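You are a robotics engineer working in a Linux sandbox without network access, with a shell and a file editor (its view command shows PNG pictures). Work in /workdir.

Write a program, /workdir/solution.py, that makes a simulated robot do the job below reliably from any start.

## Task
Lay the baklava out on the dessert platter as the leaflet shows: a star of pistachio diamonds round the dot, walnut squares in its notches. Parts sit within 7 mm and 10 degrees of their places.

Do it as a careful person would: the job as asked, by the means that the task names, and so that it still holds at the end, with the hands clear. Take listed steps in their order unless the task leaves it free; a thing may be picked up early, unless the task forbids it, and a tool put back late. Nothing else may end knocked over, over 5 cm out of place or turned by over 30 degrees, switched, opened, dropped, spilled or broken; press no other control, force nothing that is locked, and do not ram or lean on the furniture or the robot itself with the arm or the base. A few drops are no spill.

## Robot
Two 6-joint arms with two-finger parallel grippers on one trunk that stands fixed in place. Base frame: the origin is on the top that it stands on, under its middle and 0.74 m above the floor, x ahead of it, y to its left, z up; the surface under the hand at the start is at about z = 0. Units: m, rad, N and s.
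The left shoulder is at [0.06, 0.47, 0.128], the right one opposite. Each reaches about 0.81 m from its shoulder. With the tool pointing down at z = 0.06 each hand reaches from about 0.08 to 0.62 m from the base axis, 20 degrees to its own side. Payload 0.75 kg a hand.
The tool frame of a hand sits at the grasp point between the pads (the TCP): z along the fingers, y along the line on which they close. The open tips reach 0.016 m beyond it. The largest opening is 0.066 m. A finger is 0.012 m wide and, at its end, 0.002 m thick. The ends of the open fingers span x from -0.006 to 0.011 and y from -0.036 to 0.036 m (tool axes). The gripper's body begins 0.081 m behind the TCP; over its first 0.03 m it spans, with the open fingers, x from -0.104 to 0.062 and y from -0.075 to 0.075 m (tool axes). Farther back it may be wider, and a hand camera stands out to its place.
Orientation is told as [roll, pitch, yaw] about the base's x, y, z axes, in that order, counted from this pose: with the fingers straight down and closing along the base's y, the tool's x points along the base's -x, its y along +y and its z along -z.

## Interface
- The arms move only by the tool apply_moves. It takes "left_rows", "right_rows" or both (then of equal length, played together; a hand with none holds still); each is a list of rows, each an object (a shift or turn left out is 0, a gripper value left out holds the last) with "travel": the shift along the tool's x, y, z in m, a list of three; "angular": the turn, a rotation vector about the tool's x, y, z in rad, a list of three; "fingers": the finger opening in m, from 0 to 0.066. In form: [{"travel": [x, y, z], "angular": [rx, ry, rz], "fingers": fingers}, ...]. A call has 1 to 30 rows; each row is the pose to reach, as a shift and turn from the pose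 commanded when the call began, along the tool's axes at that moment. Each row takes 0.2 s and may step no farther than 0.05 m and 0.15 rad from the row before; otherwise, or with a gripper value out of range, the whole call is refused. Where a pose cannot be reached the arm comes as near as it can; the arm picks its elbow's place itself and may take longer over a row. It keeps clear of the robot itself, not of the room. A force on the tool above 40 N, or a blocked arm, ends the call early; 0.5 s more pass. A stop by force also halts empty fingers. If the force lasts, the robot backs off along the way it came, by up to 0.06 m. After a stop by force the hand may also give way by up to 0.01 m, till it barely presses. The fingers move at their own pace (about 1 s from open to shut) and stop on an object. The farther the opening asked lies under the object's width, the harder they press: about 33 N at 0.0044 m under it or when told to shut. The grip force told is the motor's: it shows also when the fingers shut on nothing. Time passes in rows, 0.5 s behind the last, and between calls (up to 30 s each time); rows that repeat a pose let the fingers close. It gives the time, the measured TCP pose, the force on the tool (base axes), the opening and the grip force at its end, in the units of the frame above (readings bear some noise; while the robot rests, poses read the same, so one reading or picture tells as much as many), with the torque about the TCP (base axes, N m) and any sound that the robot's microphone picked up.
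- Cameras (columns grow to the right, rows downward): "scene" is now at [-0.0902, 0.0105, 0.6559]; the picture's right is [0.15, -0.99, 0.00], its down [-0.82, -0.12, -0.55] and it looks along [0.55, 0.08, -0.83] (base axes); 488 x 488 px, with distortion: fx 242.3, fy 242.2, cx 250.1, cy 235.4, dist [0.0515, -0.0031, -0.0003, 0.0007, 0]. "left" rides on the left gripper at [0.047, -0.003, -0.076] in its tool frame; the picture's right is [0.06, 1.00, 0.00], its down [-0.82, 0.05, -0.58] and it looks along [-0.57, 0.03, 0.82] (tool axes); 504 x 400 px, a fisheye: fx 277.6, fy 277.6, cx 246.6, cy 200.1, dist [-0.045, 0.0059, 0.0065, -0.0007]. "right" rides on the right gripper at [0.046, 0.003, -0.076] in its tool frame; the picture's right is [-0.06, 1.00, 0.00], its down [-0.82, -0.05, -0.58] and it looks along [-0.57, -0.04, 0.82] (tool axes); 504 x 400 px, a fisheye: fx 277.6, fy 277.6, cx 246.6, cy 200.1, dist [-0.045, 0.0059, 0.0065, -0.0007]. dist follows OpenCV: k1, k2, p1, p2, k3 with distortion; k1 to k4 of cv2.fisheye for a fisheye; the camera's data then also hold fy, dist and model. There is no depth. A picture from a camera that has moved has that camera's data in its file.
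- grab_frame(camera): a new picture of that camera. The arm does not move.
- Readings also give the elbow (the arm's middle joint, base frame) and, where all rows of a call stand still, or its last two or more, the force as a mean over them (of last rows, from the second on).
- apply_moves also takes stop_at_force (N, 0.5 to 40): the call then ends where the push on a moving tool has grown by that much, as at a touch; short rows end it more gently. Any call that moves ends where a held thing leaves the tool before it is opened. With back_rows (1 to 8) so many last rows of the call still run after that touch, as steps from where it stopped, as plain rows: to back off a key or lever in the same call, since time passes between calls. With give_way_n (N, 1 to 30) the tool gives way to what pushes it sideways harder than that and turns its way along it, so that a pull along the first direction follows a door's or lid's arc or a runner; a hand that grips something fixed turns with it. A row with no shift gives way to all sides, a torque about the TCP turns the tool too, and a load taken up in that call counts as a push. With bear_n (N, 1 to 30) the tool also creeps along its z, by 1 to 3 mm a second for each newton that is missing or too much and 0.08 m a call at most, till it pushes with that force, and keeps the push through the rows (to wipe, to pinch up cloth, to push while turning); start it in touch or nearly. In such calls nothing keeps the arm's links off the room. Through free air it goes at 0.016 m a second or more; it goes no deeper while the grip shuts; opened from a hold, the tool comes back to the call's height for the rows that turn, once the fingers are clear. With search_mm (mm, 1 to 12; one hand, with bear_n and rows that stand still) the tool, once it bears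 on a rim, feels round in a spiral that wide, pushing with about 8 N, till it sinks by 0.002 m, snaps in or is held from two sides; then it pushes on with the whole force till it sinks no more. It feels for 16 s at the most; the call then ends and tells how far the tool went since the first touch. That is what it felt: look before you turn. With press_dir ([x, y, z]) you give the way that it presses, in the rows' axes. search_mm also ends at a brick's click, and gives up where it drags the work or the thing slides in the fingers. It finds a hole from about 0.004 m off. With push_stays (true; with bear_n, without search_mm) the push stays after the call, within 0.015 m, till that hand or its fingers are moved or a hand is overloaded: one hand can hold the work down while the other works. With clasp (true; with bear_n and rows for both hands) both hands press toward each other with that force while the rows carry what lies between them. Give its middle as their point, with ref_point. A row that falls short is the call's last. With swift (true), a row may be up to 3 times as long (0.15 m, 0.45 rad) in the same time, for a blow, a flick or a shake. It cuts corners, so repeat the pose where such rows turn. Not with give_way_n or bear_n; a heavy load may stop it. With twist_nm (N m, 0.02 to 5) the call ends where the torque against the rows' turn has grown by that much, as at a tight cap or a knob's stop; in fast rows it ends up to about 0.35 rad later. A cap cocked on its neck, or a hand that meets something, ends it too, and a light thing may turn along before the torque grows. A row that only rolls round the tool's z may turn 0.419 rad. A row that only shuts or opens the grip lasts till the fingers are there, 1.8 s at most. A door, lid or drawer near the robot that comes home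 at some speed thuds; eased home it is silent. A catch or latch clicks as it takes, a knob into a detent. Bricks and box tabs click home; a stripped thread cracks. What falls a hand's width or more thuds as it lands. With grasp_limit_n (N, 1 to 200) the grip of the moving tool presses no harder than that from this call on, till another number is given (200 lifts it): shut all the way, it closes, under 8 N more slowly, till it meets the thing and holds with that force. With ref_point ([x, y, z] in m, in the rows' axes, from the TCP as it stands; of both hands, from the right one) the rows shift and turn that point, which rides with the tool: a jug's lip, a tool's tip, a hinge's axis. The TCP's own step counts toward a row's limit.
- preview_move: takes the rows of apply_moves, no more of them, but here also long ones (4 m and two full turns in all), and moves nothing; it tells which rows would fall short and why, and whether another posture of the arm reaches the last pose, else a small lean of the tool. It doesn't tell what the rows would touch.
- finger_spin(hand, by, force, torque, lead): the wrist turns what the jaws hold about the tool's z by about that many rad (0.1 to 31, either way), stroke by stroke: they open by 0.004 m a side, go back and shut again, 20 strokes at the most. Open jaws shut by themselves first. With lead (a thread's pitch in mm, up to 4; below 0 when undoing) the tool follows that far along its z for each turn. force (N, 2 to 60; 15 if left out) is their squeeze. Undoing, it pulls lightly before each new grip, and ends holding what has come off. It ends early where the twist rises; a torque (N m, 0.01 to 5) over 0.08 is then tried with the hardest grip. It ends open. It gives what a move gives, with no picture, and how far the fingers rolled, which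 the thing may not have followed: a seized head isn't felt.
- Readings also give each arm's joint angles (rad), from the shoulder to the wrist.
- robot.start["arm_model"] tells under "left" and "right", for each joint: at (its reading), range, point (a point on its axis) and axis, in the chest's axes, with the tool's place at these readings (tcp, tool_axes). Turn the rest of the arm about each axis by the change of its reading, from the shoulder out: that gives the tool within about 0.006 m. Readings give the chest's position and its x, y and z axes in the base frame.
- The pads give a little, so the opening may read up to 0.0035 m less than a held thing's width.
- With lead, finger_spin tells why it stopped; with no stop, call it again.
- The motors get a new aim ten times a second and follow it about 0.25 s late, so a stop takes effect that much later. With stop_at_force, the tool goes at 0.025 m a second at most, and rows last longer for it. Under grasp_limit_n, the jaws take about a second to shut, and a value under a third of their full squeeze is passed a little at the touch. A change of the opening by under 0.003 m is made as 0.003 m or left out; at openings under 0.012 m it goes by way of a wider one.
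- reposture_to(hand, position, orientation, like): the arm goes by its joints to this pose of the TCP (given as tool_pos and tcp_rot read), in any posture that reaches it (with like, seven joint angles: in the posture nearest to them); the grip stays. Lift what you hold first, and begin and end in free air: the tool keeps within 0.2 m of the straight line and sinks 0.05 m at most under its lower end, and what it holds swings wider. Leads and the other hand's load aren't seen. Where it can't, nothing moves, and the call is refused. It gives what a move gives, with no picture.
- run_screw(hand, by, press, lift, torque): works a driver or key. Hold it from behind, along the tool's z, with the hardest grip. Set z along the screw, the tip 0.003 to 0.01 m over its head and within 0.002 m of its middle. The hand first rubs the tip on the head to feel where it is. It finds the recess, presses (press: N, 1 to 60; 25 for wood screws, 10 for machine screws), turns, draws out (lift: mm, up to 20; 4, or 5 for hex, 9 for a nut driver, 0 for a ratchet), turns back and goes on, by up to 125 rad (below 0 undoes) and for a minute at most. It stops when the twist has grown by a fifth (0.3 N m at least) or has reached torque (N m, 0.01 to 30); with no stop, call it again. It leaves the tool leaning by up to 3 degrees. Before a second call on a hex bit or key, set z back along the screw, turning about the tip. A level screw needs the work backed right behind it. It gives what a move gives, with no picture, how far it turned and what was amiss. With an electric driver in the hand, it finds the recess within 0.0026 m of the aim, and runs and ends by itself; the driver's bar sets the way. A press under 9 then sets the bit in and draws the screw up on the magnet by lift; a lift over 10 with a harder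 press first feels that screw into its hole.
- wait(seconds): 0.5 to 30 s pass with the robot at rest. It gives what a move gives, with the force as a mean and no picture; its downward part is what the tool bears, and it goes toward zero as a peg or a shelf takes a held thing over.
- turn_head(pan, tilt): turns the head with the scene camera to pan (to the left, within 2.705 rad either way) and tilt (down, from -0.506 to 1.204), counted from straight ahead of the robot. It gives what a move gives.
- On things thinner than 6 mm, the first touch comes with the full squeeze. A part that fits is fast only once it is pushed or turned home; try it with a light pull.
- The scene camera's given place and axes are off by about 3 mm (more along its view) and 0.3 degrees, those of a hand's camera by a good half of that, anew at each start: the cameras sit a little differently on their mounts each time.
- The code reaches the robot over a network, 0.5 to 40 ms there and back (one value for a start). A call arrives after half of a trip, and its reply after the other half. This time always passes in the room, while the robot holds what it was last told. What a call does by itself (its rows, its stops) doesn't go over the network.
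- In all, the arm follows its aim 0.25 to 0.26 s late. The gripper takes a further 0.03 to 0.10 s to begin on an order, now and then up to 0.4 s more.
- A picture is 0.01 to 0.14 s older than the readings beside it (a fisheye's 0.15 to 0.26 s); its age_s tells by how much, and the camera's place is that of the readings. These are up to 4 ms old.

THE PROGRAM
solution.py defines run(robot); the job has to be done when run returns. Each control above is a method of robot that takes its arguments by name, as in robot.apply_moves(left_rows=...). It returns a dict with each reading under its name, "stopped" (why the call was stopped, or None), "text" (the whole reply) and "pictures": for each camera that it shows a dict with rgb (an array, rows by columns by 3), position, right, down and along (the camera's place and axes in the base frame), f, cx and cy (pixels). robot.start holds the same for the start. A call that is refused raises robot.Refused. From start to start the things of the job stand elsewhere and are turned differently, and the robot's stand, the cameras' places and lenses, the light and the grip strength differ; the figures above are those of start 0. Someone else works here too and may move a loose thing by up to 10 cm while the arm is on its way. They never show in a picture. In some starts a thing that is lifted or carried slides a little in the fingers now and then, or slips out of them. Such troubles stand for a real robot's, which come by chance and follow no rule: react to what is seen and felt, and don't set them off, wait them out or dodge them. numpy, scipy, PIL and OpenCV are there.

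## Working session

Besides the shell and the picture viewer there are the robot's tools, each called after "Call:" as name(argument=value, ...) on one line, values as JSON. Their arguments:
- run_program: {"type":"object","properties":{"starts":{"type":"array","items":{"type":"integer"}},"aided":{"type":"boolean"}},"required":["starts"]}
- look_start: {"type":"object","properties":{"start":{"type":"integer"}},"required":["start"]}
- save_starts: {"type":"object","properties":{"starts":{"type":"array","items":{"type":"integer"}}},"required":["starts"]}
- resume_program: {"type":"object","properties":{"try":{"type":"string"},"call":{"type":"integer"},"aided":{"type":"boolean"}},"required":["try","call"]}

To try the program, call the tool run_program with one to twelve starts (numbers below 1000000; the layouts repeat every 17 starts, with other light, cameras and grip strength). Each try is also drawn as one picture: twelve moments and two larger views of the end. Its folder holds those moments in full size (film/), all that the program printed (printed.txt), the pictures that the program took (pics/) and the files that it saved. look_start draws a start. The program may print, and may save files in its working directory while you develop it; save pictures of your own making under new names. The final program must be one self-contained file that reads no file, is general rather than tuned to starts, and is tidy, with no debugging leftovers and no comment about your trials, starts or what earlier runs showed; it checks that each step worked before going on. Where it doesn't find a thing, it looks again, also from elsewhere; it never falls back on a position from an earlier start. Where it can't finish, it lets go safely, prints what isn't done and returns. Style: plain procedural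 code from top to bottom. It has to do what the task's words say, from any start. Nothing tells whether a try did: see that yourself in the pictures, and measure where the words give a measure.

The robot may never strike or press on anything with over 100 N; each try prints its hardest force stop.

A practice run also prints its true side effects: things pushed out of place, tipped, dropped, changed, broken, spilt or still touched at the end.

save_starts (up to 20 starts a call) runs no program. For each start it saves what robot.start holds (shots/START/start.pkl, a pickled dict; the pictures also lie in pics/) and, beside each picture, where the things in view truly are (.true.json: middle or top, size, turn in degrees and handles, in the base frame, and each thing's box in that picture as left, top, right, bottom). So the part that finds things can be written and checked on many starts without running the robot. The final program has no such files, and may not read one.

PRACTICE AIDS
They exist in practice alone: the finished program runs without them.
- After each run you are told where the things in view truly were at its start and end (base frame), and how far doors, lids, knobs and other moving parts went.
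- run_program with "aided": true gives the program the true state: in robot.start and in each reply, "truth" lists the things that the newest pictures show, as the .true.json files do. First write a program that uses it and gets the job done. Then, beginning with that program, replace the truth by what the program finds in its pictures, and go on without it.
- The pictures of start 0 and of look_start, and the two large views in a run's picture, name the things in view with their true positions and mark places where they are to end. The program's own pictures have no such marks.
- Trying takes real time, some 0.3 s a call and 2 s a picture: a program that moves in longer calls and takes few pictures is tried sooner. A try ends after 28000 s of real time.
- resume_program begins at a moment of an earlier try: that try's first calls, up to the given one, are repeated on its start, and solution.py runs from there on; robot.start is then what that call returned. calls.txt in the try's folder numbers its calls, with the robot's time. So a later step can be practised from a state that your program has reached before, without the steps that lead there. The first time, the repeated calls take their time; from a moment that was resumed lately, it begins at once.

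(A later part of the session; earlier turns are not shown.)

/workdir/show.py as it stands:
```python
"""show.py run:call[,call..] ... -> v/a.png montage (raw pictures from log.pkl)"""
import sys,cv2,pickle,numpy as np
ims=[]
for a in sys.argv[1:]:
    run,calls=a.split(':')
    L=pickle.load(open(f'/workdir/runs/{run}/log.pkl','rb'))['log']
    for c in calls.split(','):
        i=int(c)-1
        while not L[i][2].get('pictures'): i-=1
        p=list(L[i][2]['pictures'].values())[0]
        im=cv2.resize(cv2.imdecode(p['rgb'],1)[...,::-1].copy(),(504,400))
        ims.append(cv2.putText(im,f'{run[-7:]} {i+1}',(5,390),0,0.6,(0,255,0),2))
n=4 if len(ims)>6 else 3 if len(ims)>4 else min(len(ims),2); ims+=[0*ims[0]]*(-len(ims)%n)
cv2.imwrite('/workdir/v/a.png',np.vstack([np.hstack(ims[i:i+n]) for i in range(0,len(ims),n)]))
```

View /workdir/v/a.png

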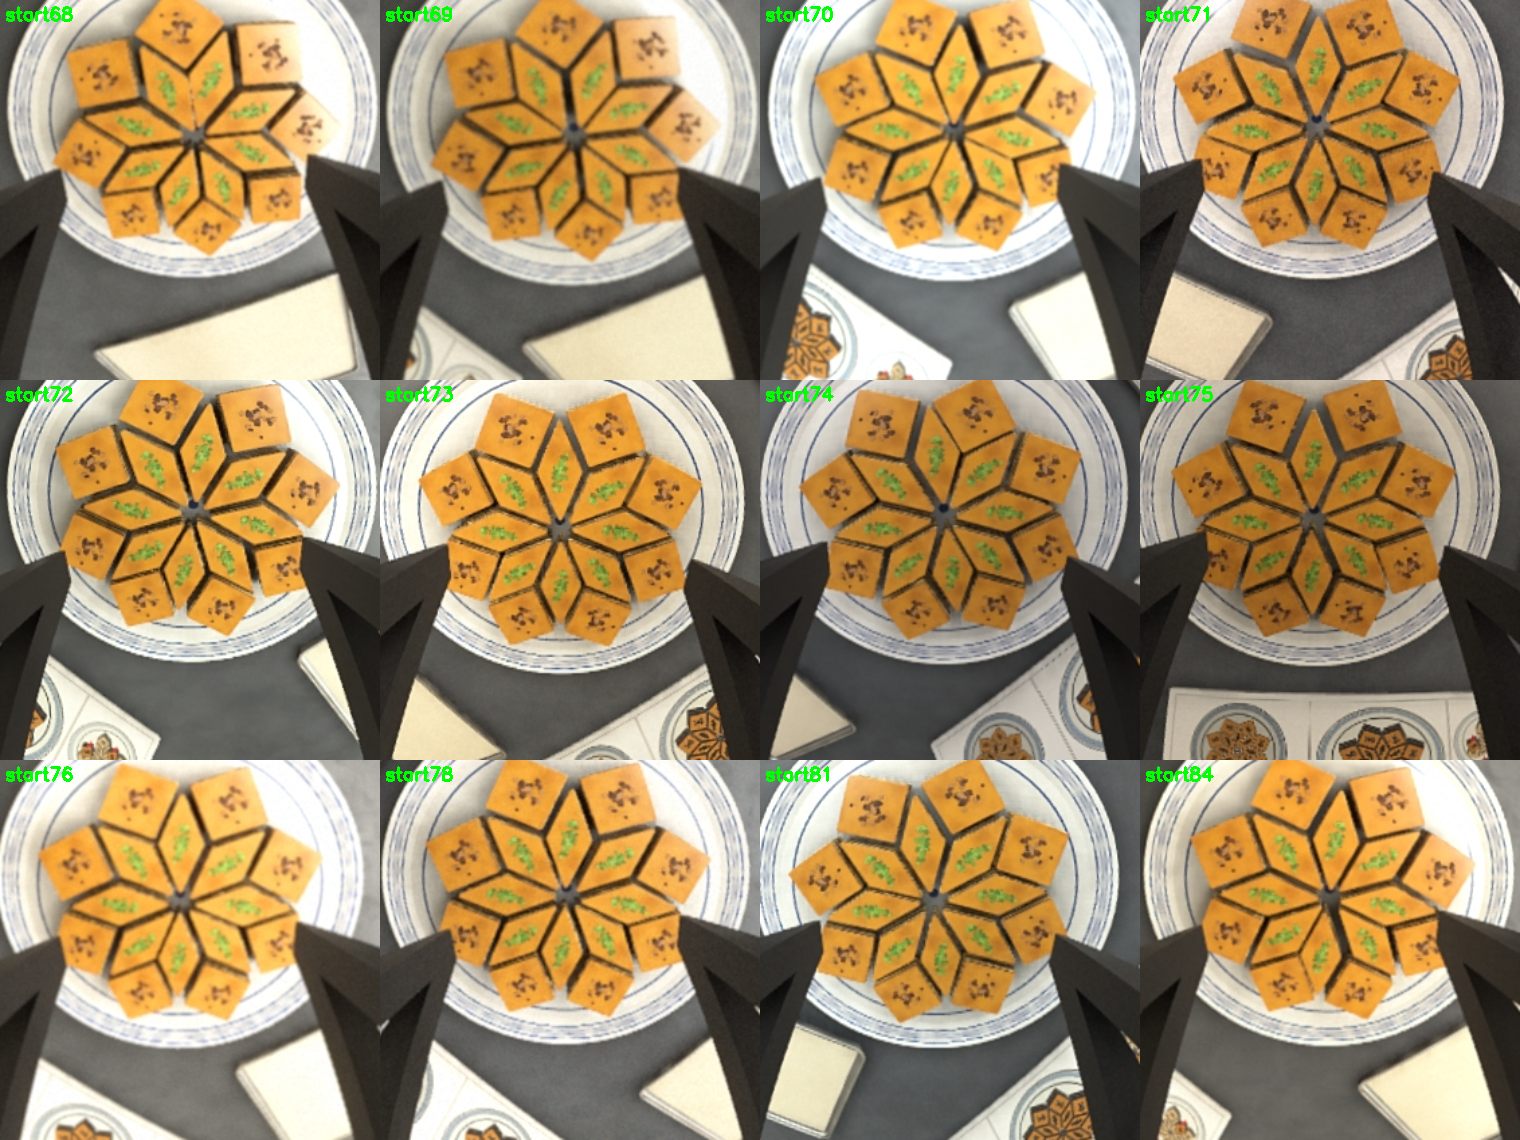

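```bash
cd /workdir && for s in 72 84; do echo "=== $s"; grep -B4 -A3 'pick False' runs/030_start$s/events.txt | grep -vE 'find_askew' | cut -c1-170 | head -70; done
```

```text
=== 72
17 plan_move left lean 0 place [-0.0, -42.7, 25.6] via [-36.4, 87.8, 25.6]
18 travel left True goal [180.8, 149.9, 81.5] err [-0.8, -1.4, 0.3] rot [-0.3, 0.1, -0.2] w 0.043 t 45.6
19 follow None
20 travel left True goal [180.0, 148.6, 123.8] err [0.5, 0.8, 0.2] rot [0.1, 0.0, 0.2] w 0.043 t 47.7
20 pick False
21 travel left True goal [178.5, 163.3, 138.5] err [-0.7, -1.0, 1.2] rot [-0.1, -0.1, 0.1] w 0.0659 t 49.2
23 travel left True goal [171.6, 159.6, 138.5] err [0.3, 0.6, -0.6] rot [0.2, 0.2, 0.2] w 0.0659 t 55.0
--
96 plan_move right lean 0 place [42.7, 0.0, 25.6] direct
97 travel right True goal [301.2, -8.7, 86.0] err [1.7, 0.4, 1.8] rot [0.0, 0.1, -0.1] w 0.0419 t 187.0
98 follow None
99 travel right True goal [302.9, -8.4, 129.8] err [0.1, -0.5, 0.4] rot [-0.2, 0.0, -0.3] w 0.0419 t 189.1
99 pick False
100 travel right True goal [296.1, -21.2, 137.4] err [1.1, 1.7, 0.7] rot [0.1, 0.1, -0.1] w 0.0659 t 191.2
102 travel right True goal [303.8, -19.9, 137.4] err [1.6, 0.6, 0.8] rot [0.1, -0.1, 0.1] w 0.0659 t 196.9
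--
147 plan_move right lean 0 place [-42.7, 0.0, 25.6] direct
148 travel right True goal [300.8, -9.5, 86.0] err [0.6, 0.9, 0.5] rot [0.2, 0.1, -0.1] w 0.0419 t 278.5
149 follow None
150 travel right True goal [301.4, -8.6, 128.5] err [0.1, -0.5, -2.5] rot [-0.2, 0.1, -0.0] w 0.0419 t 280.6
150 pick False
151 travel right True goal [295.7, -21.9, 137.4] err [-0.3, 1.2, 1.0] rot [0.0, 0.2, -0.0] w 0.0659 t 282.8
153 travel right True goal [303.4, -20.6, 137.4] err [1.1, -0.8, 2.2] rot [-0.2, -0.1, 0.1] w 0.0659 t 288.2
--
174 plan_move left lean -32 place [0.0, 42.7, 25.6] via [-87.8, -36.4, 25.6]
175 travel left True goal [91.4, 156.5, 84.1] err [1.5, 1.0, 0.0] rot [0.3, 0.0, -0.0] w 0.0421 t 328.5
176 follow None
177 travel left True goal [92.9, 157.5, 126.1] err [-0.5, 0.9, -2.7] rot [0.5, 0.1, -0.2] w 0.0421 t 330.6
177 pick False
178 travel left True goal [113.8, 165.1, 135.6] err [-0.0, 0.4, 0.0] rot [0.0, 0.0, 0.1] w 0.0659 t 333.4
180 travel left True goal [113.6, 164.1, 135.8] err [1.0, -0.3, 1.2] rot [-0.1, 0.1, 0.3] w 0.0659 t 338.7
--
202 plan_move left lean 0 place [30.2, -30.2, 25.6] via [-36.4, 87.8, 25.6]
203 travel left True goal [321.5, 256.6, 86.2] err [1.1, -1.1, -0.9] rot [-0.1, -0.1, -0.0] w 0.0419 t 384.7
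204 follow None
205 travel left True goal [322.6, 255.4, 127.2] err [-1.7, 0.2, -0.6] rot [-0.2, 0.4, 0.2] w 0.0419 t 386.8
205 pick False
206 travel left True goal [314.1, 268.0, 138.5] err [0.4, 0.4, -0.8] rot [-0.1, 0.1, -0.0] w 0.0659 t 389.2
208 travel left True goal [310.1, 261.4, 138.5] err [0.1, -0.8, 1.6] rot [-0.1, -0.2, -0.1] w 0.0659 t 394.6
--
228 plan_move right lean 0 place [30.2, -30.2, 25.6] direct
229 travel right True goal [300.3, -8.9, 85.6] err [-1.1, -0.9, 0.6] rot [-0.3, 0.1, 0.0] w 0.0419 t 435.4
230 follow None
231 travel right True goal [299.2, -9.8, 128.2] err [0.5, 0.5, 1.0] rot [0.2, -0.1, -0.4] w 0.0419 t 437.6
231 pick False
232 travel right True goal [295.2, -21.4, 137.4] err [0.4, -0.7, -0.8] rot [-0.3, 0.1, -0.5] w 0.0659 t 439.7
234 travel right True goal [303.0, -20.1, 137.4] err [0.9, 0.2, -0.2] rot [-0.2, -0.0, -0.0] w 0.0659 t 444.9
=== 84
390 plan_move right lean 8 place [30.1, 72.6, 25.6] direct
391 travel right True goal [340.2, -379.5, 80.0] err [-0.3, -0.2, 0.8] rot [-0.0, 0.1, -0.1] w 0.057 t 672.4
392 follow None
393 travel right True goal [339.9, -379.7, 122.8] err [1.0, 0.4, 0.8] rot [0.0, -0.1, -0.1] w 0.057 t 674.4
393 pick False
394 travel right True goal [325.4, -385.8, 136.5] err [0.5, 0.1, 0.6] rot [-0.1, 0.0, -0.2] w 0.0659 t 676.7
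396 travel right True goal [333.4, -390.3, 136.5] err [-0.1, -0.6, -1.4] rot [0.1, 0.2, -0.3] w 0.0659 t 680.9
--
409 plan_move right lean 8 place [30.1, 72.6, 25.6] direct
410 travel right True goal [414.9, -391.0, 79.9] err [1.8, 0.7, 0.2] rot [-0.0, -0.2, 0.1] w 0.0557 t 708.1
411 follow None
412 travel right True goal [416.7, -390.3, 122.1] err [1.6, 0.6, -0.6] rot [0.1, -0.1, -0.1] w 0.0557 t 710.1
412 pick False
413 travel right True goal [399.5, -396.7, 136.5] err [1.2, 0.2, 0.6] rot [-0.1, -0.1, -0.3] w 0.0656 t 712.2
415 travel right True goal [406.9, -402.0, 136.5] err [-1.1, 1.5, -1.4] rot [-0.1, 0.6, -0.1] w 0.0656 t 716.6
--
418 follow s 0.78 [407.8, -391.8, 30.9] moved [-1.2, -1.0, -0.9] rot [0.1, -0.4, -0.2] n [-1.7, 5.2]
419 travel right True goal [413.1, -391.5, 40.3] err [0.1, -0.3, 0.8] rot [-0.1, 0.0, -0.3] w 0.0557 t 724.0
420 follow None
421 travel right True goal [413.2, -391.8, 83.1] err [-1.2, -0.6, -0.5] rot [-0.1, 0.0, 0.4] w 0.0557 t 726.0
421 pick False
422 travel right True goal [319.6, -85.4, 207.4] err [0.8, -0.4, 0.4] rot [-0.0, -0.0, -0.1] w 0.0656 t 729.8
423 measure_platter right True [338.5, -49.3, 8.0] yaw 3.0 tilt [1.0, 0.6] drop -1.7
423 survey True n=12 unclear 0 yaw 3.0 p135:1.1/0 p180:0.8/0 p225:0.5/1 p269:2.4/0 p314:0.6/0 p359:1.5/0 p42:3.2/2 p91:1.5/0 w113:2.5/1 w202:1.3/0 w22:3.0/0 w292:1.6/1
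--
425 plan_move right lean 8 place [30.1, 72.6, 25.6] direct
426 travel right True goal [269.7, -370.0, 79.1] err [0.6, 1.9, 0.4] rot [0.0, 0.0, 0.2] w 0.0557 t 739.5
427 follow None
428 travel right True goal [270.3, -368.1, 121.5] err [-0.3, 0.1, -0.3] rot [-0.1, 0.2, -0.0] w 0.0557 t 741.5
428 pick False
429 travel right True goal [256.0, -377.2, 136.5] err [-0.9, -0.9, 0.3] rot [0.0, -0.1, 0.1] w 0.0656 t 744.3
431 travel right True goal [264.5, -380.6, 136.5] err [0.4, -0.5, 0.1] rot [0.2, -0.2, -0.0] w 0.0656 t 748.4
```

```bash
cd /workdir && cat src/c_see.py
```

```text
# ---------------------------------------------------------------- pictures

def camera_pose(picture):
    frame = pose(picture["position"])
    axes = np.array([picture["right"], picture["down"], picture["along"]]).T
    frame[:3, :3] = Rotation.from_matrix(axes).as_matrix()
    return frame


def make_view(picture, eye):
    """A picture with its lens and pose, and the channels that the measurements work on."""
    rgb = np.asarray(picture["rgb"], np.float32)
    red, blue = rgb[..., 0], rgb[..., 2]
    lens = np.array([[picture["f"], 0, picture["cx"]], [0, picture["fy"], picture["cy"]], [0, 0, 1]])
    fisheye = picture["model"] == "fisheye"
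    rows, columns = np.indices(red.shape)
    off_axis = np.hypot((columns - picture["cx"]) / picture["f"], (rows - picture["cy"]) / picture["fy"])
    clear = np.zeros(red.shape, np.uint8)
    clear[2:-2, 2:-2] = off_axis[2:-2, 2:-2] < (FISHEYE_CIRCLE if fisheye else np.inf)
    return {"eye": eye, "lens": lens, "dist": np.array(picture["dist"], float),
            "fisheye": fisheye, "inside": clear.copy(), "clear": clear,
            "red": red, "blue": blue, "golden": (red - blue) / (red + 10), "light": np.log(red + 100)}


def without_lines(image):
    """The image with its thin dark lines painted over."""
    return cv2.morphologyEx(image, cv2.MORPH_CLOSE, cv2.getStructuringElement(cv2.MORPH_ELLIPSE, (13, 13)))


def project(view, points):
    """Pixels of points that are given in the camera's frame."""
    across = norm(points[..., :2], axis=-1, keepdims=True) + 1e-12
    angle = np.arctan2(across, points[..., 2:])
    if view["fisheye"]:
        radius, terms = np.minimum(angle, 1.4), view["dist"]
    else:
        radius, terms = np.tan(np.minimum(angle, 1.1)), view["dist"][[0, 1, 4]]
    radius = radius * np.polyval([*terms[::-1], 1], radius ** 2)
    return points[..., :2] / across * radius * np.diag(view["lens"])[:2] + view["lens"][:2, 2]


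def pixels_of(view, frame, points):
    return project(view, apply(inv(view["eye"]) @ frame, points))


def sample(image, pixels):
    return map_coordinates(image, [pixels[..., 1], pixels[..., 0]], order=1, output=np.float32)


def cover(view, pixels):
    """Marks a polygon of the picture as hidden."""
    polygon = [np.round(pixels).astype(np.int32)]
    cv2.fillPoly(view["clear"], polygon, 0)
    cv2.polylines(view["clear"], polygon, True, 0, 3)


def finger_outline(opening):
    """One finger's silhouette in the tool frame, from its knuckle over its tip to its root."""
    points = [(22, 90, -30), (17.3, 17.4, -25), (12.9, 9, -4), (8.82, 1.2, 15.45), (8.82, 0, 15.45),
              (-1.26, 0, 15.45), (-6.04, 0.8, -4), (-20, 5, -60), (-20, 90, -76)]
    return np.array(points) / 1000 + [0, opening / 2, 0]


def hand_view(arm, picture):
    view = make_view(picture, tool_pose(arm) @ arm["mount"])
    points = finger_outline(arm["opening"])
    dense = np.linspace(points, np.roll(points, -1, 0), 8, axis=1).reshape(-1, 3)
    for side in (1, -1):
        cover(view, pixels_of(view, tool_pose(arm), dense * [1, side, 1]))
    return view


def look(robot, arm):
    return hand_view(arm, robot.grab_frame(camera=arm["name"])["pictures"][arm["name"]])


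def from_above(view, image, frame, half, step):
    """The image laid onto the frame's xy plane (rows along x), and where that shows something."""
    ticks = np.arange(-round(half / step), round(half / step) + 1) * step
    points = np.stack(np.broadcast_arrays(ticks[:, None], ticks, 0.0), -1)
    pixels = pixels_of(view, frame, points).astype(np.float32)
    flat = cv2.remap(image, pixels[..., 0], pixels[..., 1], cv2.INTER_LINEAR)
    clear = cv2.remap(view["clear"], pixels[..., 0], pixels[..., 1], cv2.INTER_NEAREST)
    return flat, clear.astype(np.float32), ticks


def in_sight(view, frame, points):
    return sample(view["clear"], pixels_of(view, frame, points)) > 0.99


def profiles(view, image, frame, points, normals, window, order):
    """How much the image falls (order 1) or how high it is (order 0) along each normal.

    Also gives the lines of sight to these spots, in the camera's frame."""
    offsets = np.linspace(-window, window, 81)
    spots = apply(inv(view["eye"]) @ frame, points[:, None] + offsets[:, None] * normals[:, None])
    pixels = project(view, spots)
    per_pixel = 80 / np.median(norm(pixels[:, -1] - pixels[:, 0], axis=1))
    strength = gaussian_filter1d(sample(image, pixels), 0.7 * per_pixel, order=order, mode="nearest")
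    strength *= (-per_pixel) ** order * (sample(view["clear"], pixels) > 0.99)
    return np.maximum(strength, 0), unit(spots)


def peaks_of(strength, sights, least, weights=1.0):
    """The line of sight to each profile's peak, and whether that is strong enough."""
    best, rows = (strength * weights).argmax(1), np.arange(len(strength))
    beside = np.minimum(strength[rows, np.maximum(best - 1, 0)], strength[rows, np.minimum(best + 1, 80)])
    return sights[rows, best], (beside > least) & (best > 2) & (best < 78)


def align(view, frame, points, normals, sights, weights, prior, spread, slack):
    """Moves the frame until its edge points lie on the lines of sight, held to the prior by spread.

    Gives the frame and each point's miss; misses beyond slack count less and less."""
    tangents = np.cross(normals, [0, 0, 1])
    stiffness = 1 / np.square(spread)
    for _ in range(5):
        eye = inv(frame) @ view["eye"]
        across = unit(np.cross(sights @ eye[:3, :3].T, tangents))
        miss = (across * (points - eye[:3, 3])).sum(1)
        slopes = np.c_[across, np.cross(points, across)]
        weighted = slopes.T * weights / (1 + (miss / slack) ** 2) / 0.0005 ** 2
        away = inv(prior) @ frame
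        step = -np.linalg.solve(weighted @ slopes + np.diag(stiffness),
                                weighted @ miss + stiffness * np.r_[away[:3, 3], turn_of(away)])
        frame = frame @ pose(step[:3], step[3:])
    return frame, abs(miss)


def pixel_size(view, frame):
    return norm(view["eye"][:3, 3] - frame[:3, 3]) / view["lens"][0, 0]


def calibrate_mount(arm, picture):
    """Finds where the camera really sits from the outlines of the fingers before a bright ground:
    first on a grid of shifts, then from the edges near the best of them."""
    view = make_view(picture, arm["mount"])
    light = np.log(np.maximum(view["red"], view["blue"]) + 40)
    points = finger_outline(arm["opening"])
    spots, outward = [], []
    for side in (1, -1):
        for first, last in points[[[2, 3], [4, 5], [5, 6]]] * [1, side, 1]:
            spots.append(first + np.linspace(0.2, 0.85, 12)[:, None] * (last - first))
            pixels = pixels_of(view, pose(), spots[-1])
            outward += [unit((pixels[-1] - pixels[0])[::-1] * [-side, side])] * 12
    spots, outward = np.vstack(spots), np.array(outward)

    grid = np.mgrid[-10:11, -10:11, -10:11].reshape(3, -1).T * 0.0015
    pixels = pixels_of(view, pose(), spots - grid[:, None])
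    shift = grid[(sample(light, pixels + 3 * outward) - sample(light, pixels - 3 * outward)).sum(1).argmax()]
    for window in (6, 4, 2.5, 2):
        offsets = np.linspace(-window, window, 81)
        pixels, *moved = [pixels_of(view, pose(), spots - shift - 0.001 * axis) for axis in np.eye(4, 3, -1)]
        profile = sample(light, pixels[:, None] + offsets[:, None] * outward[:, None])
        step = gaussian_filter1d(profile, 28 / window, order=1, mode="nearest") * 40 / window
        good = step.max(1) > 0.08
        slopes = ((moved - pixels) * outward).sum(2).T[good] / 0.001
        misses, change = offsets[step.argmax(1)][good], np.zeros(3)
        for _ in range(8):
            weighted = slopes.T / (1 + ((misses - slopes @ change) / (window / 4)) ** 2)
            change = np.linalg.solve(weighted @ slopes + 5e4 * np.eye(3), weighted @ misses - 5e4 * shift)
        shift = shift + change
    if (abs(misses - slopes @ change) < 0.5).sum() < 40:
        return False
    arm["mount"] = pose(shift) @ arm["mount"]
    return True


# ---------------------------------------------------------------- pieces

def piece_template(kind, yaw, step):
    """Weights of a band inside and a band outside a top's outline."""
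    ticks = np.arange(-round(0.044 / step), round(0.044 / step) + 1) * step
    normals = apply(level(0, 0, 0, yaw), face_normals(kind))
    beyond = (ticks[:, None, None] * normals[:, 0] + ticks[:, None] * normals[:, 1]).max(-1)
    beyond -= width_of(kind) / 2
    inside = np.exp(-0.5 * (beyond / step + 2.2) ** 2 / 1.2 ** 2)
    outside = np.exp(-0.5 * (beyond / step - 1.5) ** 2 / 0.9 ** 2)
    return (inside / inside.sum()).astype(np.float32), (outside / outside.sum()).astype(np.float32)


def match_pieces(view, plane, half, kinds, step=0.001):
    """Rough poses of the tops that lie in this plane, the clearest first."""
    golden, clear, ticks = from_above(view, view["golden"], plane, half, step)
    golden *= clear
    found = []
    for kind in kinds:
        yaws = np.arange(0, SYMMETRY[kind] - 0.01, np.radians(6))
        scores = []
        for yaw in yaws:
            means = []
            for band in piece_template(kind, yaw, step):
                shown = cv2.filter2D(clear, -1, band, borderType=cv2.BORDER_CONSTANT)
                means.append(cv2.filter2D(golden, -1, band, borderType=cv2.BORDER_CONSTANT) / (shown + 1e-3))
            scores.append((means[0] - means[1]) * shown * (shown > 0.55) * (means[0] > 0.3))
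        best, score = np.argmax(scores, 0), np.max(scores, 0)
        peaks = (score == cv2.dilate(score, np.ones((15, 15), np.uint8))) & (score > 0.09)
        for row, column in np.argwhere(peaks):
            frame = plane @ level(ticks[row], ticks[column], 0, yaws[best[row, column]])
            found.append({"kind": kind, "pose": frame, "score": score[row, column]})
    return sorted(found, key=lambda piece: -piece["score"])


def matches_near(view, plane, kinds):
    return [seed for seed in match_pieces(view, plane, 0.075, kinds) if apart(seed["pose"], plane) < 0.03][:3]


def edge_points(kind):
    """Points along the edges of a top, and their outward normals."""
    ends, shares = corners(kind), np.linspace(0.12, 0.88, 16)[:, None]
    points = np.vstack([a + shares * (b - a) for a, b in zip(ends, np.roll(ends, -1, 0))])
    return points, np.repeat(face_normals(kind), 16, 0)


def fit_piece(view, piece, spread):
    """Fits a piece's top to its edges, and tells which share of them bears that out and which is in sight.

    Beyond an edge it gets paler (platter, tray) or darker (gap, side face). A side face in full view has
    dark layers of its own; there the edge at its foot helps to tell the top's edge from them."""
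    points, normals = edge_points(piece["kind"])
    frame, pixel = piece["pose"], pixel_size(view, piece["pose"])
    for window, slack in ((0.003, 2.0), (0.002, 1.0), (0.001, 0.5)):
        eye = (inv(frame) @ view["eye"])[:3, 3]
        side_face = ((eye - points) * normals).sum(1, keepdims=True) / eye[2] * PIECE_HEIGHT / pixel
        paler, sights = profiles(view, view["golden"], frame, points, normals, window + pixel, 1)
        darker = profiles(view, view["light"], frame, points, normals, window + pixel, 1)[0]
        foot = profiles(view, view["golden"], frame, points - [0, 0, PIECE_HEIGHT], normals, window + pixel, 1)[0]
        edge = paler + darker * np.where(side_face > 8, 0.2, 1.1)
        sights, good = peaks_of(edge, sights, 0.02, 0.03 + foot * (side_face > 0))
        frame, miss = align(view, frame, points, normals, sights, good, piece["pose"], spread, slack * pixel)
    support = (good & (miss < 0.0002 + 0.7 * pixel)).reshape(4, 16).mean(1)
    pinned = min(support[0::2].max(), support[1::2].max()) > 0.35
    return {"kind": piece["kind"], "pose": frame, "support": support.mean() * pinned,
            "shown": in_sight(view, frame, points + 2 * pixel * normals).mean()}


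def cover_piece(view, piece, margin=0.001):
    top = corners(piece["kind"]) * (1 + 2 * margin / width_of(piece["kind"]))
    pixels = pixels_of(view, piece["pose"], np.vstack([top, top - [0, 0, PIECE_HEIGHT]]))
    cover(view, cv2.convexHull(pixels.astype(np.float32))[:, 0])


def find_pieces(view, plane, half, spread, known=()):
    """The pieces whose tops lie in this plane, to within the spread; the known ones are tried as well."""
    seeds = [*known, *match_pieces(view, plane, half, HALF_DIAGONALS)]
    pieces = []
    for piece in sorted((fit_piece(view, seed, spread) for seed in seeds), key=lambda fit: -fit["support"]):
        if piece["support"] > max(0.5, 0.7 * piece["shown"]) and body_room(piece, pieces) > -0.003:
            pieces.append(piece)
    return pieces


def follow(view, piece, least):
    """Finds a known piece again near its last pose, if this share of its edges bears it out."""
    view = dict(view, clear=view["inside"])
    lower = dict(piece, pose=raised(piece["pose"], -0.004))
    seeds = [piece, *matches_near(view, piece["pose"], [piece["kind"]]), lower]
    best = max((fit_piece(view, seed, NEARLY_LEVEL) for seed in seeds), key=lambda fit: fit["support"])
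    if best["support"] < least:
        return None
    return dict(best, pose=turned_like(piece["kind"], best["pose"], piece["pose"]))


def find_grasp(view, tool, load):
    """How the held piece sits now. It can slide and swivel between the pads, so these ways are searched,
    coarsely and then finely, for an outline with edges on it and none just inside, where a top is smooth."""
    edges = gaussian_gradient_magnitude(view["golden"], 0.8) + 1.5 * gaussian_gradient_magnitude(view["light"], 0.8)
    edges = np.sqrt(np.minimum(edges, 0.12))
    points, normals = edge_points(load["kind"])
    rings = points - normals * np.array([0.0004, 0.0015, 0.0025, 0.004])[:, None, None]
    seeming = tool @ pose((TOP_SHIFT[load["kind"]], 0, 0))
    frame = before = inv(load["grasp"])
    for step, count, across in ((0.001, 8, 0), (0.0003, 3, 2)):
        shifts = np.mgrid[-count:count + 1, -across:across + 1, -count:count + 1].reshape(3, -1).T * step
        options = []
        for swivel in np.arange(-count, count + 1) * step * 100:
            turned = pose(frame[:3, 3], (0, swivel, 0)) @ pose(-frame[:3, 3]) @ frame
            on_rings = sample(edges, pixels_of(view, seeming, apply(turned, rings) + shifts[:, None, None])).mean(2)
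            change = difference(turned, before)
            costs = on_rings @ [-1, 0.4, 0.4, 0.4] + 0.3 * norm(change[:3] + shifts, axis=1)
            options.append((costs.min() + 0.03 * np.sqrt(norm(change[3:])), pose(shifts[costs.argmin()]) @ turned))
        frame = cheapest(options)[1]
    return inv(frame)


def find_askew(view, near, kinds):
    """Fits of tops near a level pose that may lean or lie on other pieces, the best first."""
    planes = [near, raised(near, PIECE_HEIGHT), *(raised(near, 0.003) @ pose(turn=0.35 * way) for way in circle(6))]
    seeds = [seed for plane in planes for seed in matches_near(view, plane, kinds)]
    fits = [fit_piece(view, fit_piece(view, seed, ASKEW), ASKEW) for seed in seeds]
    fits = [fit for fit in fits if fit["support"] > 0.7 and 0.018 < fit["pose"][2, 3] < 0.07]
    return sorted(fits, key=lambda fit: -fit["support"])


# ---------------------------------------------------------------- platter

def match_platter(view, near, half):
    """The likeliest pose of the platter's white disc within half of a pose."""
    step = 0.002
    plane = level(*near[:2, 3], FLOOR_Z + RIM_RISE)
    white = np.log(view["blue"] + 20)
    white, clear, ticks = from_above(view, white, plane, half + 0.16, step)
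    white = cv2.GaussianBlur(cv2.morphologyEx(white, cv2.MORPH_CLOSE, np.ones((5, 5), np.uint8)), (0, 0), 1.0)
    rise_x, rise_y = np.gradient(white)
    scale = cv2.erode(clear, np.ones((5, 5), np.uint8)) / np.maximum(np.hypot(rise_x, rise_y), 0.12)
    x, y = np.mgrid[-82:83, -82:83] * step
    radius = np.hypot(x, y) + 1e-9
    band = np.exp(-0.5 * ((radius - RIM_RADIUS) / 0.003) ** 2) / radius
    votes = -sum(cv2.filter2D(rise * scale, -1, band * along, borderType=cv2.BORDER_CONSTANT)
                 for rise, along in ((rise_x, x), (rise_y, y)))
    row, column = np.unravel_index(votes.argmax(), votes.shape)
    return level(near[0, 3] + ticks[row], near[1, 3] + ticks[column], FLOOR_Z, yaw_of(near))


def fit_platter(view, rough, spread, reach):
    """Fits the platter to its outer edge and its blue ring, seeking them within this reach.

    Gives how many points bear that out, and the pose. Before the white leaflet the edge may not show."""
    ways = circle(180)
    rim, ring = ways * RIM_RADIUS + [0, 0, RIM_RISE], ways * RING_RADIUS
    ground = without_lines(view["red"])
    plain = cv2.dilate(view["golden"], np.ones((5, 5), np.uint8)) < 0.42
    ink = (1 - view["red"] / (ground + 1)) * plain * (ground > 70)
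    white = np.log(without_lines(view["blue"]) + 60)
    frame, pixel = rough, pixel_size(view, rough)
    for window, slack in ((0.012, 6.0), (0.009, 3.0), (0.006, 2.0), (0.004, 1.0), (0.002, 0.7)):
        if window > reach:
            continue
        to_rim, on_rim = peaks_of(*profiles(view, white, frame, rim, ways, window + pixel, 1), 0.06)
        to_ring, on_ring = peaks_of(*profiles(view, ink, frame, ring, ways, window + pixel, 0), 0.12)
        from_within = ways @ (inv(frame) @ view["eye"])[:3, 3] < RIM_RADIUS
        good = np.r_[on_rim & from_within, on_ring & (window < 0.008)]
        frame, miss = align(view, frame, np.vstack([rim, ring]), np.vstack([ways, ways]),
                            np.vstack([to_rim, to_ring]), good * 0.5, rough, spread, slack * pixel)
    on_rim, on_ring = (good & (miss < 0.0003 + 0.6 * pixel)).reshape(2, -1).sum(1)
    rim_shown = (from_within & in_sight(view, frame, rim)).sum()
    ring_shown = (sample(plain * view["clear"], pixels_of(view, frame, ring)) > 0.99).sum()
    sound = on_rim >= max(18, 0.6 * rim_shown) or on_rim >= 12 and on_ring >= max(25, 0.6 * ring_shown)
    return (on_rim + on_ring) * sound, frame


def rim_turn(view, platter):
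    """By how much the platter is turned from this pose, going by the pattern on its rim."""
    radii = (0.129 + 0.001 * np.arange(16))[:, None, None]
    points = circle(896) * radii + (0.005 + 0.3 * (radii - 0.138)) * [0, 0, 1]
    pixels = pixels_of(view, platter @ level(0, 0, 0, RIM_WAVES_TURN), points)
    shown = ((sample(view["clear"], pixels) > 0.99) & (sample(view["golden"], pixels) < 0.4)).all(0)
    shown = minimum_filter1d(shown, 17, mode="wrap")
    if shown.mean() < 0.04:
        return 0.0
    band = sample(view["red"], pixels)
    waves = np.fft.rfft((band / (uniform_filter1d(band, 16, mode="wrap") + 1) - 1) * shown) / shown.sum()
    fine, coarse = (waves[:, count] @ RIM_WAVES[count].conj() for count in (56, 32))
    if abs(fine) < 0.012:
        return 0.0
    turns = (np.arange(-3, 4) * 2 * np.pi - np.angle(fine)) / 56
    return turns[np.argmax((coarse * np.exp(32j * turns)).real / 0.03 - (turns / 0.14) ** 2)]


def measure_platter(arm, view, world, spread):
    """Finds the platter in a hand's picture. As it lies level at a known height, it also shows how far
    the hand truly leans and hangs from its readings; the arm and the view are set right by that."""
    seeds = (world["platter"], 0.006), (world["platter"], 0.012), (match_platter(view, world["platter"], 0.12), 0.012)
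    support, platter = max((fit_platter(view, seed, spread, reach) for seed, reach in seeds), key=lambda fit: fit[0])
    if support < 45:
        return False
    in_camera = inv(view["eye"]) @ platter
    arm["tilt"] += apply(level(0, 0, 0, -azimuth(arm, arm["read"])), np.cross(platter[:3, 2], [0, 0, 1]))
    arm["drop"] += (tool_pose(arm) @ arm["mount"] @ in_camera)[2, 3] - FLOOR_Z
    view["eye"] = tool_pose(arm) @ arm["mount"]
    platter = level(*(view["eye"] @ in_camera)[:2, 3], FLOOR_Z, yaw_of(world["platter"]))
    world["platter"] = platter @ level(0, 0, 0, rim_turn(view, platter))
    return True


def pieces_on_platter(view, world):
    """The pieces that stand on the platter, in its frame."""
    tops = raised(world["platter"], PIECE_HEIGHT)
    pieces = find_pieces(view, tops, 0.15, ON_LEVEL, [in_base(world, piece) for piece in world["laid"] + places()])
    return [on_platter(world, piece) for piece in pieces if apart(piece["pose"], tops) < 0.14]


def pastry_blobs(view, world, pieces):
    """Where pastry shows on the platter that is none of these pieces, in the platter's frame."""
    for piece in pieces:
        cover_piece(view, in_base(world, piece), 0.002)
    golden, clear, ticks = from_above(view, view["golden"], raised(world["platter"], PIECE_HEIGHT), 0.14, 0.001)
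    pastry = (golden > 0.4) & (clear > 0) & (np.hypot(ticks[:, None], ticks) < 0.13)
    pastry = cv2.morphologyEx(pastry.astype(np.uint8), cv2.MORPH_OPEN, np.ones((7, 7), np.uint8))
    _, _, stats, middles = cv2.connectedComponentsWithStats(pastry)
    return [level(*(ticks[0] + 0.001 * middle[::-1]), PIECE_HEIGHT)
            for stat, middle in zip(stats[1:], middles[1:]) if stat[cv2.CC_STAT_AREA] > 200]
```

```bash
cd /workdir && awk '$1>=397 && $1<=480' runs/030_start84/events.txt | cut -c1-190 | grep -v left_to_go; python3 show.py 030_start84:392,400,411,414,418,420,427,430
```

```text
397 find_askew [('w', 0.98, [335, -378, 30], 4), ('w', 0.97, [335, -378, 30], 4), ('w', 0.97, [335, -378, 30], 4)]
397 examine at [334.7, -378.7] walnut s 0.98 [334.9, -377.9, 30.0] tilt 4
397 plan_move right lean 8 place [30.1, 72.6, 25.6] direct
398 travel right True goal [340.5, -378.3, 81.3] err [2.1, 0.5, 0.3] rot [0.0, -0.4, 0.1] w 0.057 t 686.0
399 follow s 0.94 [334.1, -378.5, 30.0] moved [-0.8, -0.6, -0.1] rot [0.1, -0.5, -0.6] n [0.0, 3.7]
400 travel right True goal [339.6, -378.9, 39.2] err [-0.4, -0.7, -0.1] rot [-0.1, 0.1, 0.2] w 0.057 t 688.6
401 follow s 0.80 [334.2, -379.1, 29.2] moved [0.0, -0.6, -0.7] rot [0.1, -0.2, 0.6] n [-0.2, 3.6]
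402 set_fingers 0.0000 -> 0.0422 at [339.3, -379.0, 38.8]
405 recover right
405 travel right False goal [339.3, -379.0, 80.8] err [-1.0, -0.3, 48.1] rot [-0.0, 0.0, 0.2] w 0.0 t 695.0
405 pick True
406 travel right True goal [319.6, -86.0, 207.4] err [-0.3, -1.4, -0.5] rot [-0.1, -0.1, -0.2] w 0.0656 t 698.6
407 measure_platter right True [338.9, -49.4, 8.0] yaw 3.1 tilt [0.9, 0.6] drop -2.3
407 survey True n=12 unclear 0 yaw 3.1 p135:1.2/0 p180:1.3/1 p225:0.3/1 p269:2.3/0 p315:1.0/1 p359:1.5/1 p41:3.1/1 p91:1.8/0 w113:2.5/0 w202:1.5/0 w22:3.0/0 w293:1.6/1
408 travel right True goal [370.9, -403.4, 229.0] err [-0.5, -0.7, -1.5] rot [0.1, 0.4, 0.3] w 0.0656 t 704.4
409 find_supply walnut [409.5, -390.6, 28.6] around 2
409 plan_move right lean 8 place [30.1, 72.6, 25.6] direct
409 plan_move right lean 8 place [30.1, 72.6, 25.6] direct
410 travel right True goal [414.9, -391.0, 79.9] err [1.8, 0.7, 0.2] rot [-0.0, -0.2, 0.1] w 0.0557 t 708.1
411 follow None
412 travel right True goal [416.7, -390.3, 122.1] err [1.6, 0.6, -0.6] rot [0.1, -0.1, -0.1] w 0.0557 t 710.1
412 pick False
413 travel right True goal [399.5, -396.7, 136.5] err [1.2, 0.2, 0.6] rot [-0.1, -0.1, -0.3] w 0.0656 t 712.2
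414 find_askew [('w', 1.0, [409, -392, 30], 2), ('w', 1.0, [409, -392, 30], 2), ('w', 1.0, [409, -392, 29], 0)]
415 travel right True goal [406.9, -402.0, 136.5] err [-1.1, 1.5, -1.4] rot [-0.1, 0.6, -0.1] w 0.0656 t 716.6
416 find_askew [('w', 1.0, [409, -391, 32], 6), ('w', 0.97, [409, -391, 32], 5), ('w', 0.97, [409, -391, 32], 5)]
416 examine at [409.5, -390.6] walnut s 1.00 [409.0, -390.8, 31.8] tilt 6
416 plan_move right lean 8 place [30.1, 72.6, 25.6] direct
417 travel right True goal [414.3, -390.5, 83.2] err [-0.1, -0.0, -0.0] rot [0.1, -0.0, 0.2] w 0.0557 t 721.4
418 follow s 0.78 [407.8, -391.8, 30.9] moved [-1.2, -1.0, -0.9] rot [0.1, -0.4, -0.2] n [-1.7, 5.2]
419 travel right True goal [413.1, -391.5, 40.3] err [0.1, -0.3, 0.8] rot [-0.1, 0.0, -0.3] w 0.0557 t 724.0
420 follow None
421 travel right True goal [413.2, -391.8, 83.1] err [-1.2, -0.6, -0.5] rot [-0.1, 0.0, 0.4] w 0.0557 t 726.0
421 pick False
422 travel right True goal [319.6, -85.4, 207.4] err [0.8, -0.4, 0.4] rot [-0.0, -0.0, -0.1] w 0.0656 t 729.8
423 measure_platter right True [338.5, -49.3, 8.0] yaw 3.0 tilt [1.0, 0.6] drop -1.7
423 survey True n=12 unclear 0 yaw 3.0 p135:1.1/0 p180:0.8/0 p225:0.5/1 p269:2.4/0 p314:0.6/0 p359:1.5/0 p42:3.2/2 p91:1.5/0 w113:2.5/1 w202:1.3/0 w22:3.0/0 w292:1.6/1
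424 travel right True goal [297.8, -395.8, 229.0] err [0.8, -0.2, -1.2] rot [0.0, 0.2, -0.0] w 0.0656 t 735.6
425 find_supply walnut [264.2, -368.8, 27.8] around 3
425 plan_move right lean 8 place [30.1, 72.6, 25.6] direct
425 plan_move right lean 8 place [30.1, 72.6, 25.6] direct
426 travel right True goal [269.7, -370.0, 79.1] err [0.6, 1.9, 0.4] rot [0.0, 0.0, 0.2] w 0.0557 t 739.5
427 follow None
428 travel right True goal [270.3, -368.1, 121.5] err [-0.3, 0.1, -0.3] rot [-0.1, 0.2, -0.0] w 0.0557 t 741.5
428 pick False
429 travel right True goal [256.0, -377.2, 136.5] err [-0.9, -0.9, 0.3] rot [0.0, -0.1, 0.1] w 0.0656 t 744.3
430 find_askew [('w', 1.0, [261, -368, 36], 10), ('w', 1.0, [265, -368, 29], 2), ('w', 1.0, [264, -368, 30], 6)]
431 travel right True goal [264.5, -380.6, 136.5] err [0.4, -0.5, 0.1] rot [0.2, -0.2, -0.0] w 0.0656 t 748.4
432 find_askew [('w', 1.0, [264, -368, 29], 1), ('w', 1.0, [264, -368, 29], 1), ('w', 1.0, [264, -368, 29], 1)]
432 examine at [264.2, -368.8] walnut s 1.00 [264.3, -367.8, 29.1] tilt 1
432 plan_move right lean 8 place [30.1, 72.6, 25.6] direct
433 travel right True goal [269.7, -368.9, 80.4] err [0.0, 0.8, 0.1] rot [-0.1, -0.3, 0.0] w 0.0557 t 754.0
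434 follow s 0.86 [264.0, -368.9, 29.1] moved [-0.3, -1.1, -0.0] rot [0.1, -0.3, -0.5] n [0.1, 1.2]
435 travel right True goal [269.4, -370.0, 38.4] err [-0.7, 0.4, 0.7] rot [-0.3, 0.2, 0.1] w 0.0557 t 756.6
436 follow s 1.00 [264.2, -369.6, 29.6] moved [0.1, -0.7, 0.5] rot [0.2, -0.2, 0.4] n [-0.1, 0.9]
437 set_fingers 0.0000 -> 0.0416 at [268.7, -369.4, 39.1]
438 travel right True goal [268.7, -369.4, 81.1] err [0.1, 0.1, -0.8] rot [-0.1, 0.2, -0.1] w 0.0416 t 760.7
438 pick True
441 travel right True goal [360.4, 24.5, 84.8] err [-0.0, -1.7, 1.6] rot [-0.1, 0.0, -0.3] w 0.0416 t 773.0
442 find_grasp [4.5, 0.0, 10.0] moved [0.3, 0.0, 0.1, -4.0]
442 measure_platter right True [341.3, -51.0, 8.0] yaw 3.1 tilt [0.9, 0.7] drop -1.6
442 hover shift [0.8, 2.0] body 5.1 finger 3 depth 5.5
443 travel right True goal [362.1, 22.4, 76.1] err [0.9, -1.5, -0.5] rot [-0.0, 0.4, -0.1] w 0.0416 t 775.1
444 travel right True goal [362.1, 22.4, 62.5] err [-0.6, -1.4, -3.2] rot [-0.4, 0.4, -0.2] w 0.0416 t 776.4
445 find_grasp [4.5, -0.3, 10.0] moved [-0.0, -0.3, 0.0, -0.0]
445 measure_platter right True [341.2, -51.3, 8.0] yaw 3.2 tilt [0.9, 0.5] drop -2.3
445 slip_in True
446 travel right True goal [362.1, 21.7, 52.7] err [0.8, -1.2, -1.3] rot [-0.3, -0.1, -0.1] w 0.0416 t 778.3
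447 find_grasp [4.5, -0.3, 10.3] moved [0.0, 0.0, 0.3, -0.0]
447 measure_platter right True [341.5, -51.0, 8.0] yaw 3.2 tilt [1.0, 0.7] drop -1.5
448 travel right True goal [362.3, 21.9, 52.7] err [1.0, 1.1, 4.3] rot [0.5, -0.3, -0.1] w 0.0416 t 779.8
449 find_grasp [4.5, -0.3, 10.3] moved [0.0, 0.0, -0.0, 0.0]
449 measure_platter right True [341.2, -51.0, 8.0] yaw 3.2 tilt [1.0, 0.7] drop -1.2
450 travel right True goal [362.1, 22.0, 52.7] err [0.7, -0.2, -0.4] rot [0.1, -0.1, -0.1] w 0.0416 t 781.5
451 find_grasp [4.5, -0.3, 10.3] moved [0.0, 0.0, -0.0, 0.0]
451 measure_platter right True [341.2, -51.3, 8.0] yaw 3.1 tilt [0.9, 0.6] drop -1.6
451 lower_to_tops True
452 set_fingers 0.0449 -> 0.0445 at [362.6, 21.9, 52.6]
453 travel right True goal [362.6, 21.9, 94.6] err [-0.6, 0.8, 1.6] rot [0.4, 0.0, -0.1] w 0.0445 t 784.8
453 let_go .
455 travel right True goal [321.7, -87.2, 207.4] err [-0.3, -0.7, 1.2] rot [0.1, 0.0, 0.1] w 0.0656 t 791.1
456 measure_platter right True [338.9, -50.0, 8.0] yaw 2.6 tilt [0.9, 1.1] drop -0.2
456 survey True n=13 unclear 0 yaw 2.6 p135:1.0/0 p179:1.3/1 p225:0.5/1 p269:2.1/0 p314:0.6/0 p359:1.2/0 p42:3.3/1 p90:1.8/0 w113:2.5/0 w202:1.7/0 w22:3.0/0 w293:1.5/0 w67:2.7/1
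457 travel right True goal [299.5, -394.9, 229.0] err [-1.8, 0.0, 1.2] rot [0.1, -0.0, 0.4] w 0.0656 t 796.8
458 find_supply walnut [335.6, -378.6, 24.1] around 2
458 plan_move right lean 0 place [-72.6, 30.1, 25.6] direct
458 plan_move right lean 0 place [-72.6, 30.1, 25.6] direct
459 travel right True goal [339.3, -379.1, 76.0] err [1.5, -0.7, 2.6] rot [-0.1, -0.1, 0.2] w 0.0557 t 800.4
460 follow s 1.00 [335.7, -380.1, 27.8] moved [0.1, -1.5, 3.7] rot [0.1, 0.2, 0.1] n [-0.1, 0.3]
461 travel right True goal [339.5, -380.6, 37.7] err [0.7, -0.1, -0.2] rot [-0.1, -0.3, 0.1] w 0.0557 t 802.9
462 follow s 1.00 [335.6, -379.7, 28.9] moved [-0.1, 0.3, 1.2] rot [0.1, -0.7, 0.2] n [-0.8, 0.3]
463 travel right True goal [339.3, -380.3, 38.9] err [0.6, 0.0, -1.7] rot [0.1, 0.1, -0.1] w 0.0557 t 804.3
464 set_fingers 0.0000 -> 0.0416 at [339.8, -380.3, 37.4]
465 travel right True goal [339.8, -380.3, 79.4] err [0.2, 0.2, -0.8] rot [-0.1, 0.3, -0.3] w 0.0416 t 808.2
465 pick True
468 recover right
468 travel right False goal [266.4, -21.0, 85.5] err [-28.0, -179.2, 43.2] rot [-0.6, -0.1, -10.8] w 0.0 t 813.5
468 hover None
469 travel right True goal [319.6, -86.0, 207.4] err [0.4, 1.0, -2.0] rot [-0.1, 0.0, 0.1] w 0.0656 t 816.5
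470 measure_platter right True [339.2, -49.2, 8.0] yaw 3.4 tilt [0.9, 0.4] drop -1.9
470 survey True n=13 unclear 0 yaw 3.4 p135:0.9/0 p180:0.7/0 p225:0.6/1 p269:2.2/0 p314:0.8/0 p359:1.4/1 p42:3.2/1 p90:1.9/0 w113:2.7/0 w202:1.5/0 w22:3.1/0 w293:1.8/0 w67:3.2/1
471 travel right True goal [370.1, -402.8, 229.0] err [-1.5, 2.2, 0.2] rot [-0.1, 0.1, 0.1] w 0.0656 t 822.0
472 find_supply walnut [410.5, -390.4, 27.8] around 2
472 plan_move right lean 0 place [-72.6, 30.1, 25.6] direct
472 plan_move right lean 0 place [-72.6, 30.1, 25.6] direct
473 travel right True goal [414.4, -390.8, 79.6] err [2.1, -1.0, 0.2] rot [0.1, -0.1, -0.6] w 0.0557 t 825.5
474 follow s 1.00 [409.0, -392.5, 29.5] moved [-1.5, -2.1, 1.8] rot [0.0, -0.2, 0.0] n [0.4, -0.2]
475 travel right True goal [412.9, -392.9, 39.4] err [0.3, 0.0, 0.5] rot [0.1, -0.1, -0.2] w 0.0557 t 828.1
476 follow s 1.00 [408.6, -392.6, 30.8] moved [-0.4, -0.1, 1.3] rot [-0.0, -1.1, 0.1] n [-0.7, -0.2]
477 set_fingers 0.0000 -> 0.0416 at [413.7, -392.7, 39.7]
478 travel right True goal [413.7, -392.7, 81.7] err [-1.2, -0.2, -2.0] rot [-0.0, 0.2, 0.4] w 0.0416 t 832.2
478 pick True
480 travel right True goal [266.3, -21.1, 85.5] err [1.5, 0.5, 2.3] rot [-0.1, -0.0, 0.0] w 0.0416 t 838.9
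```

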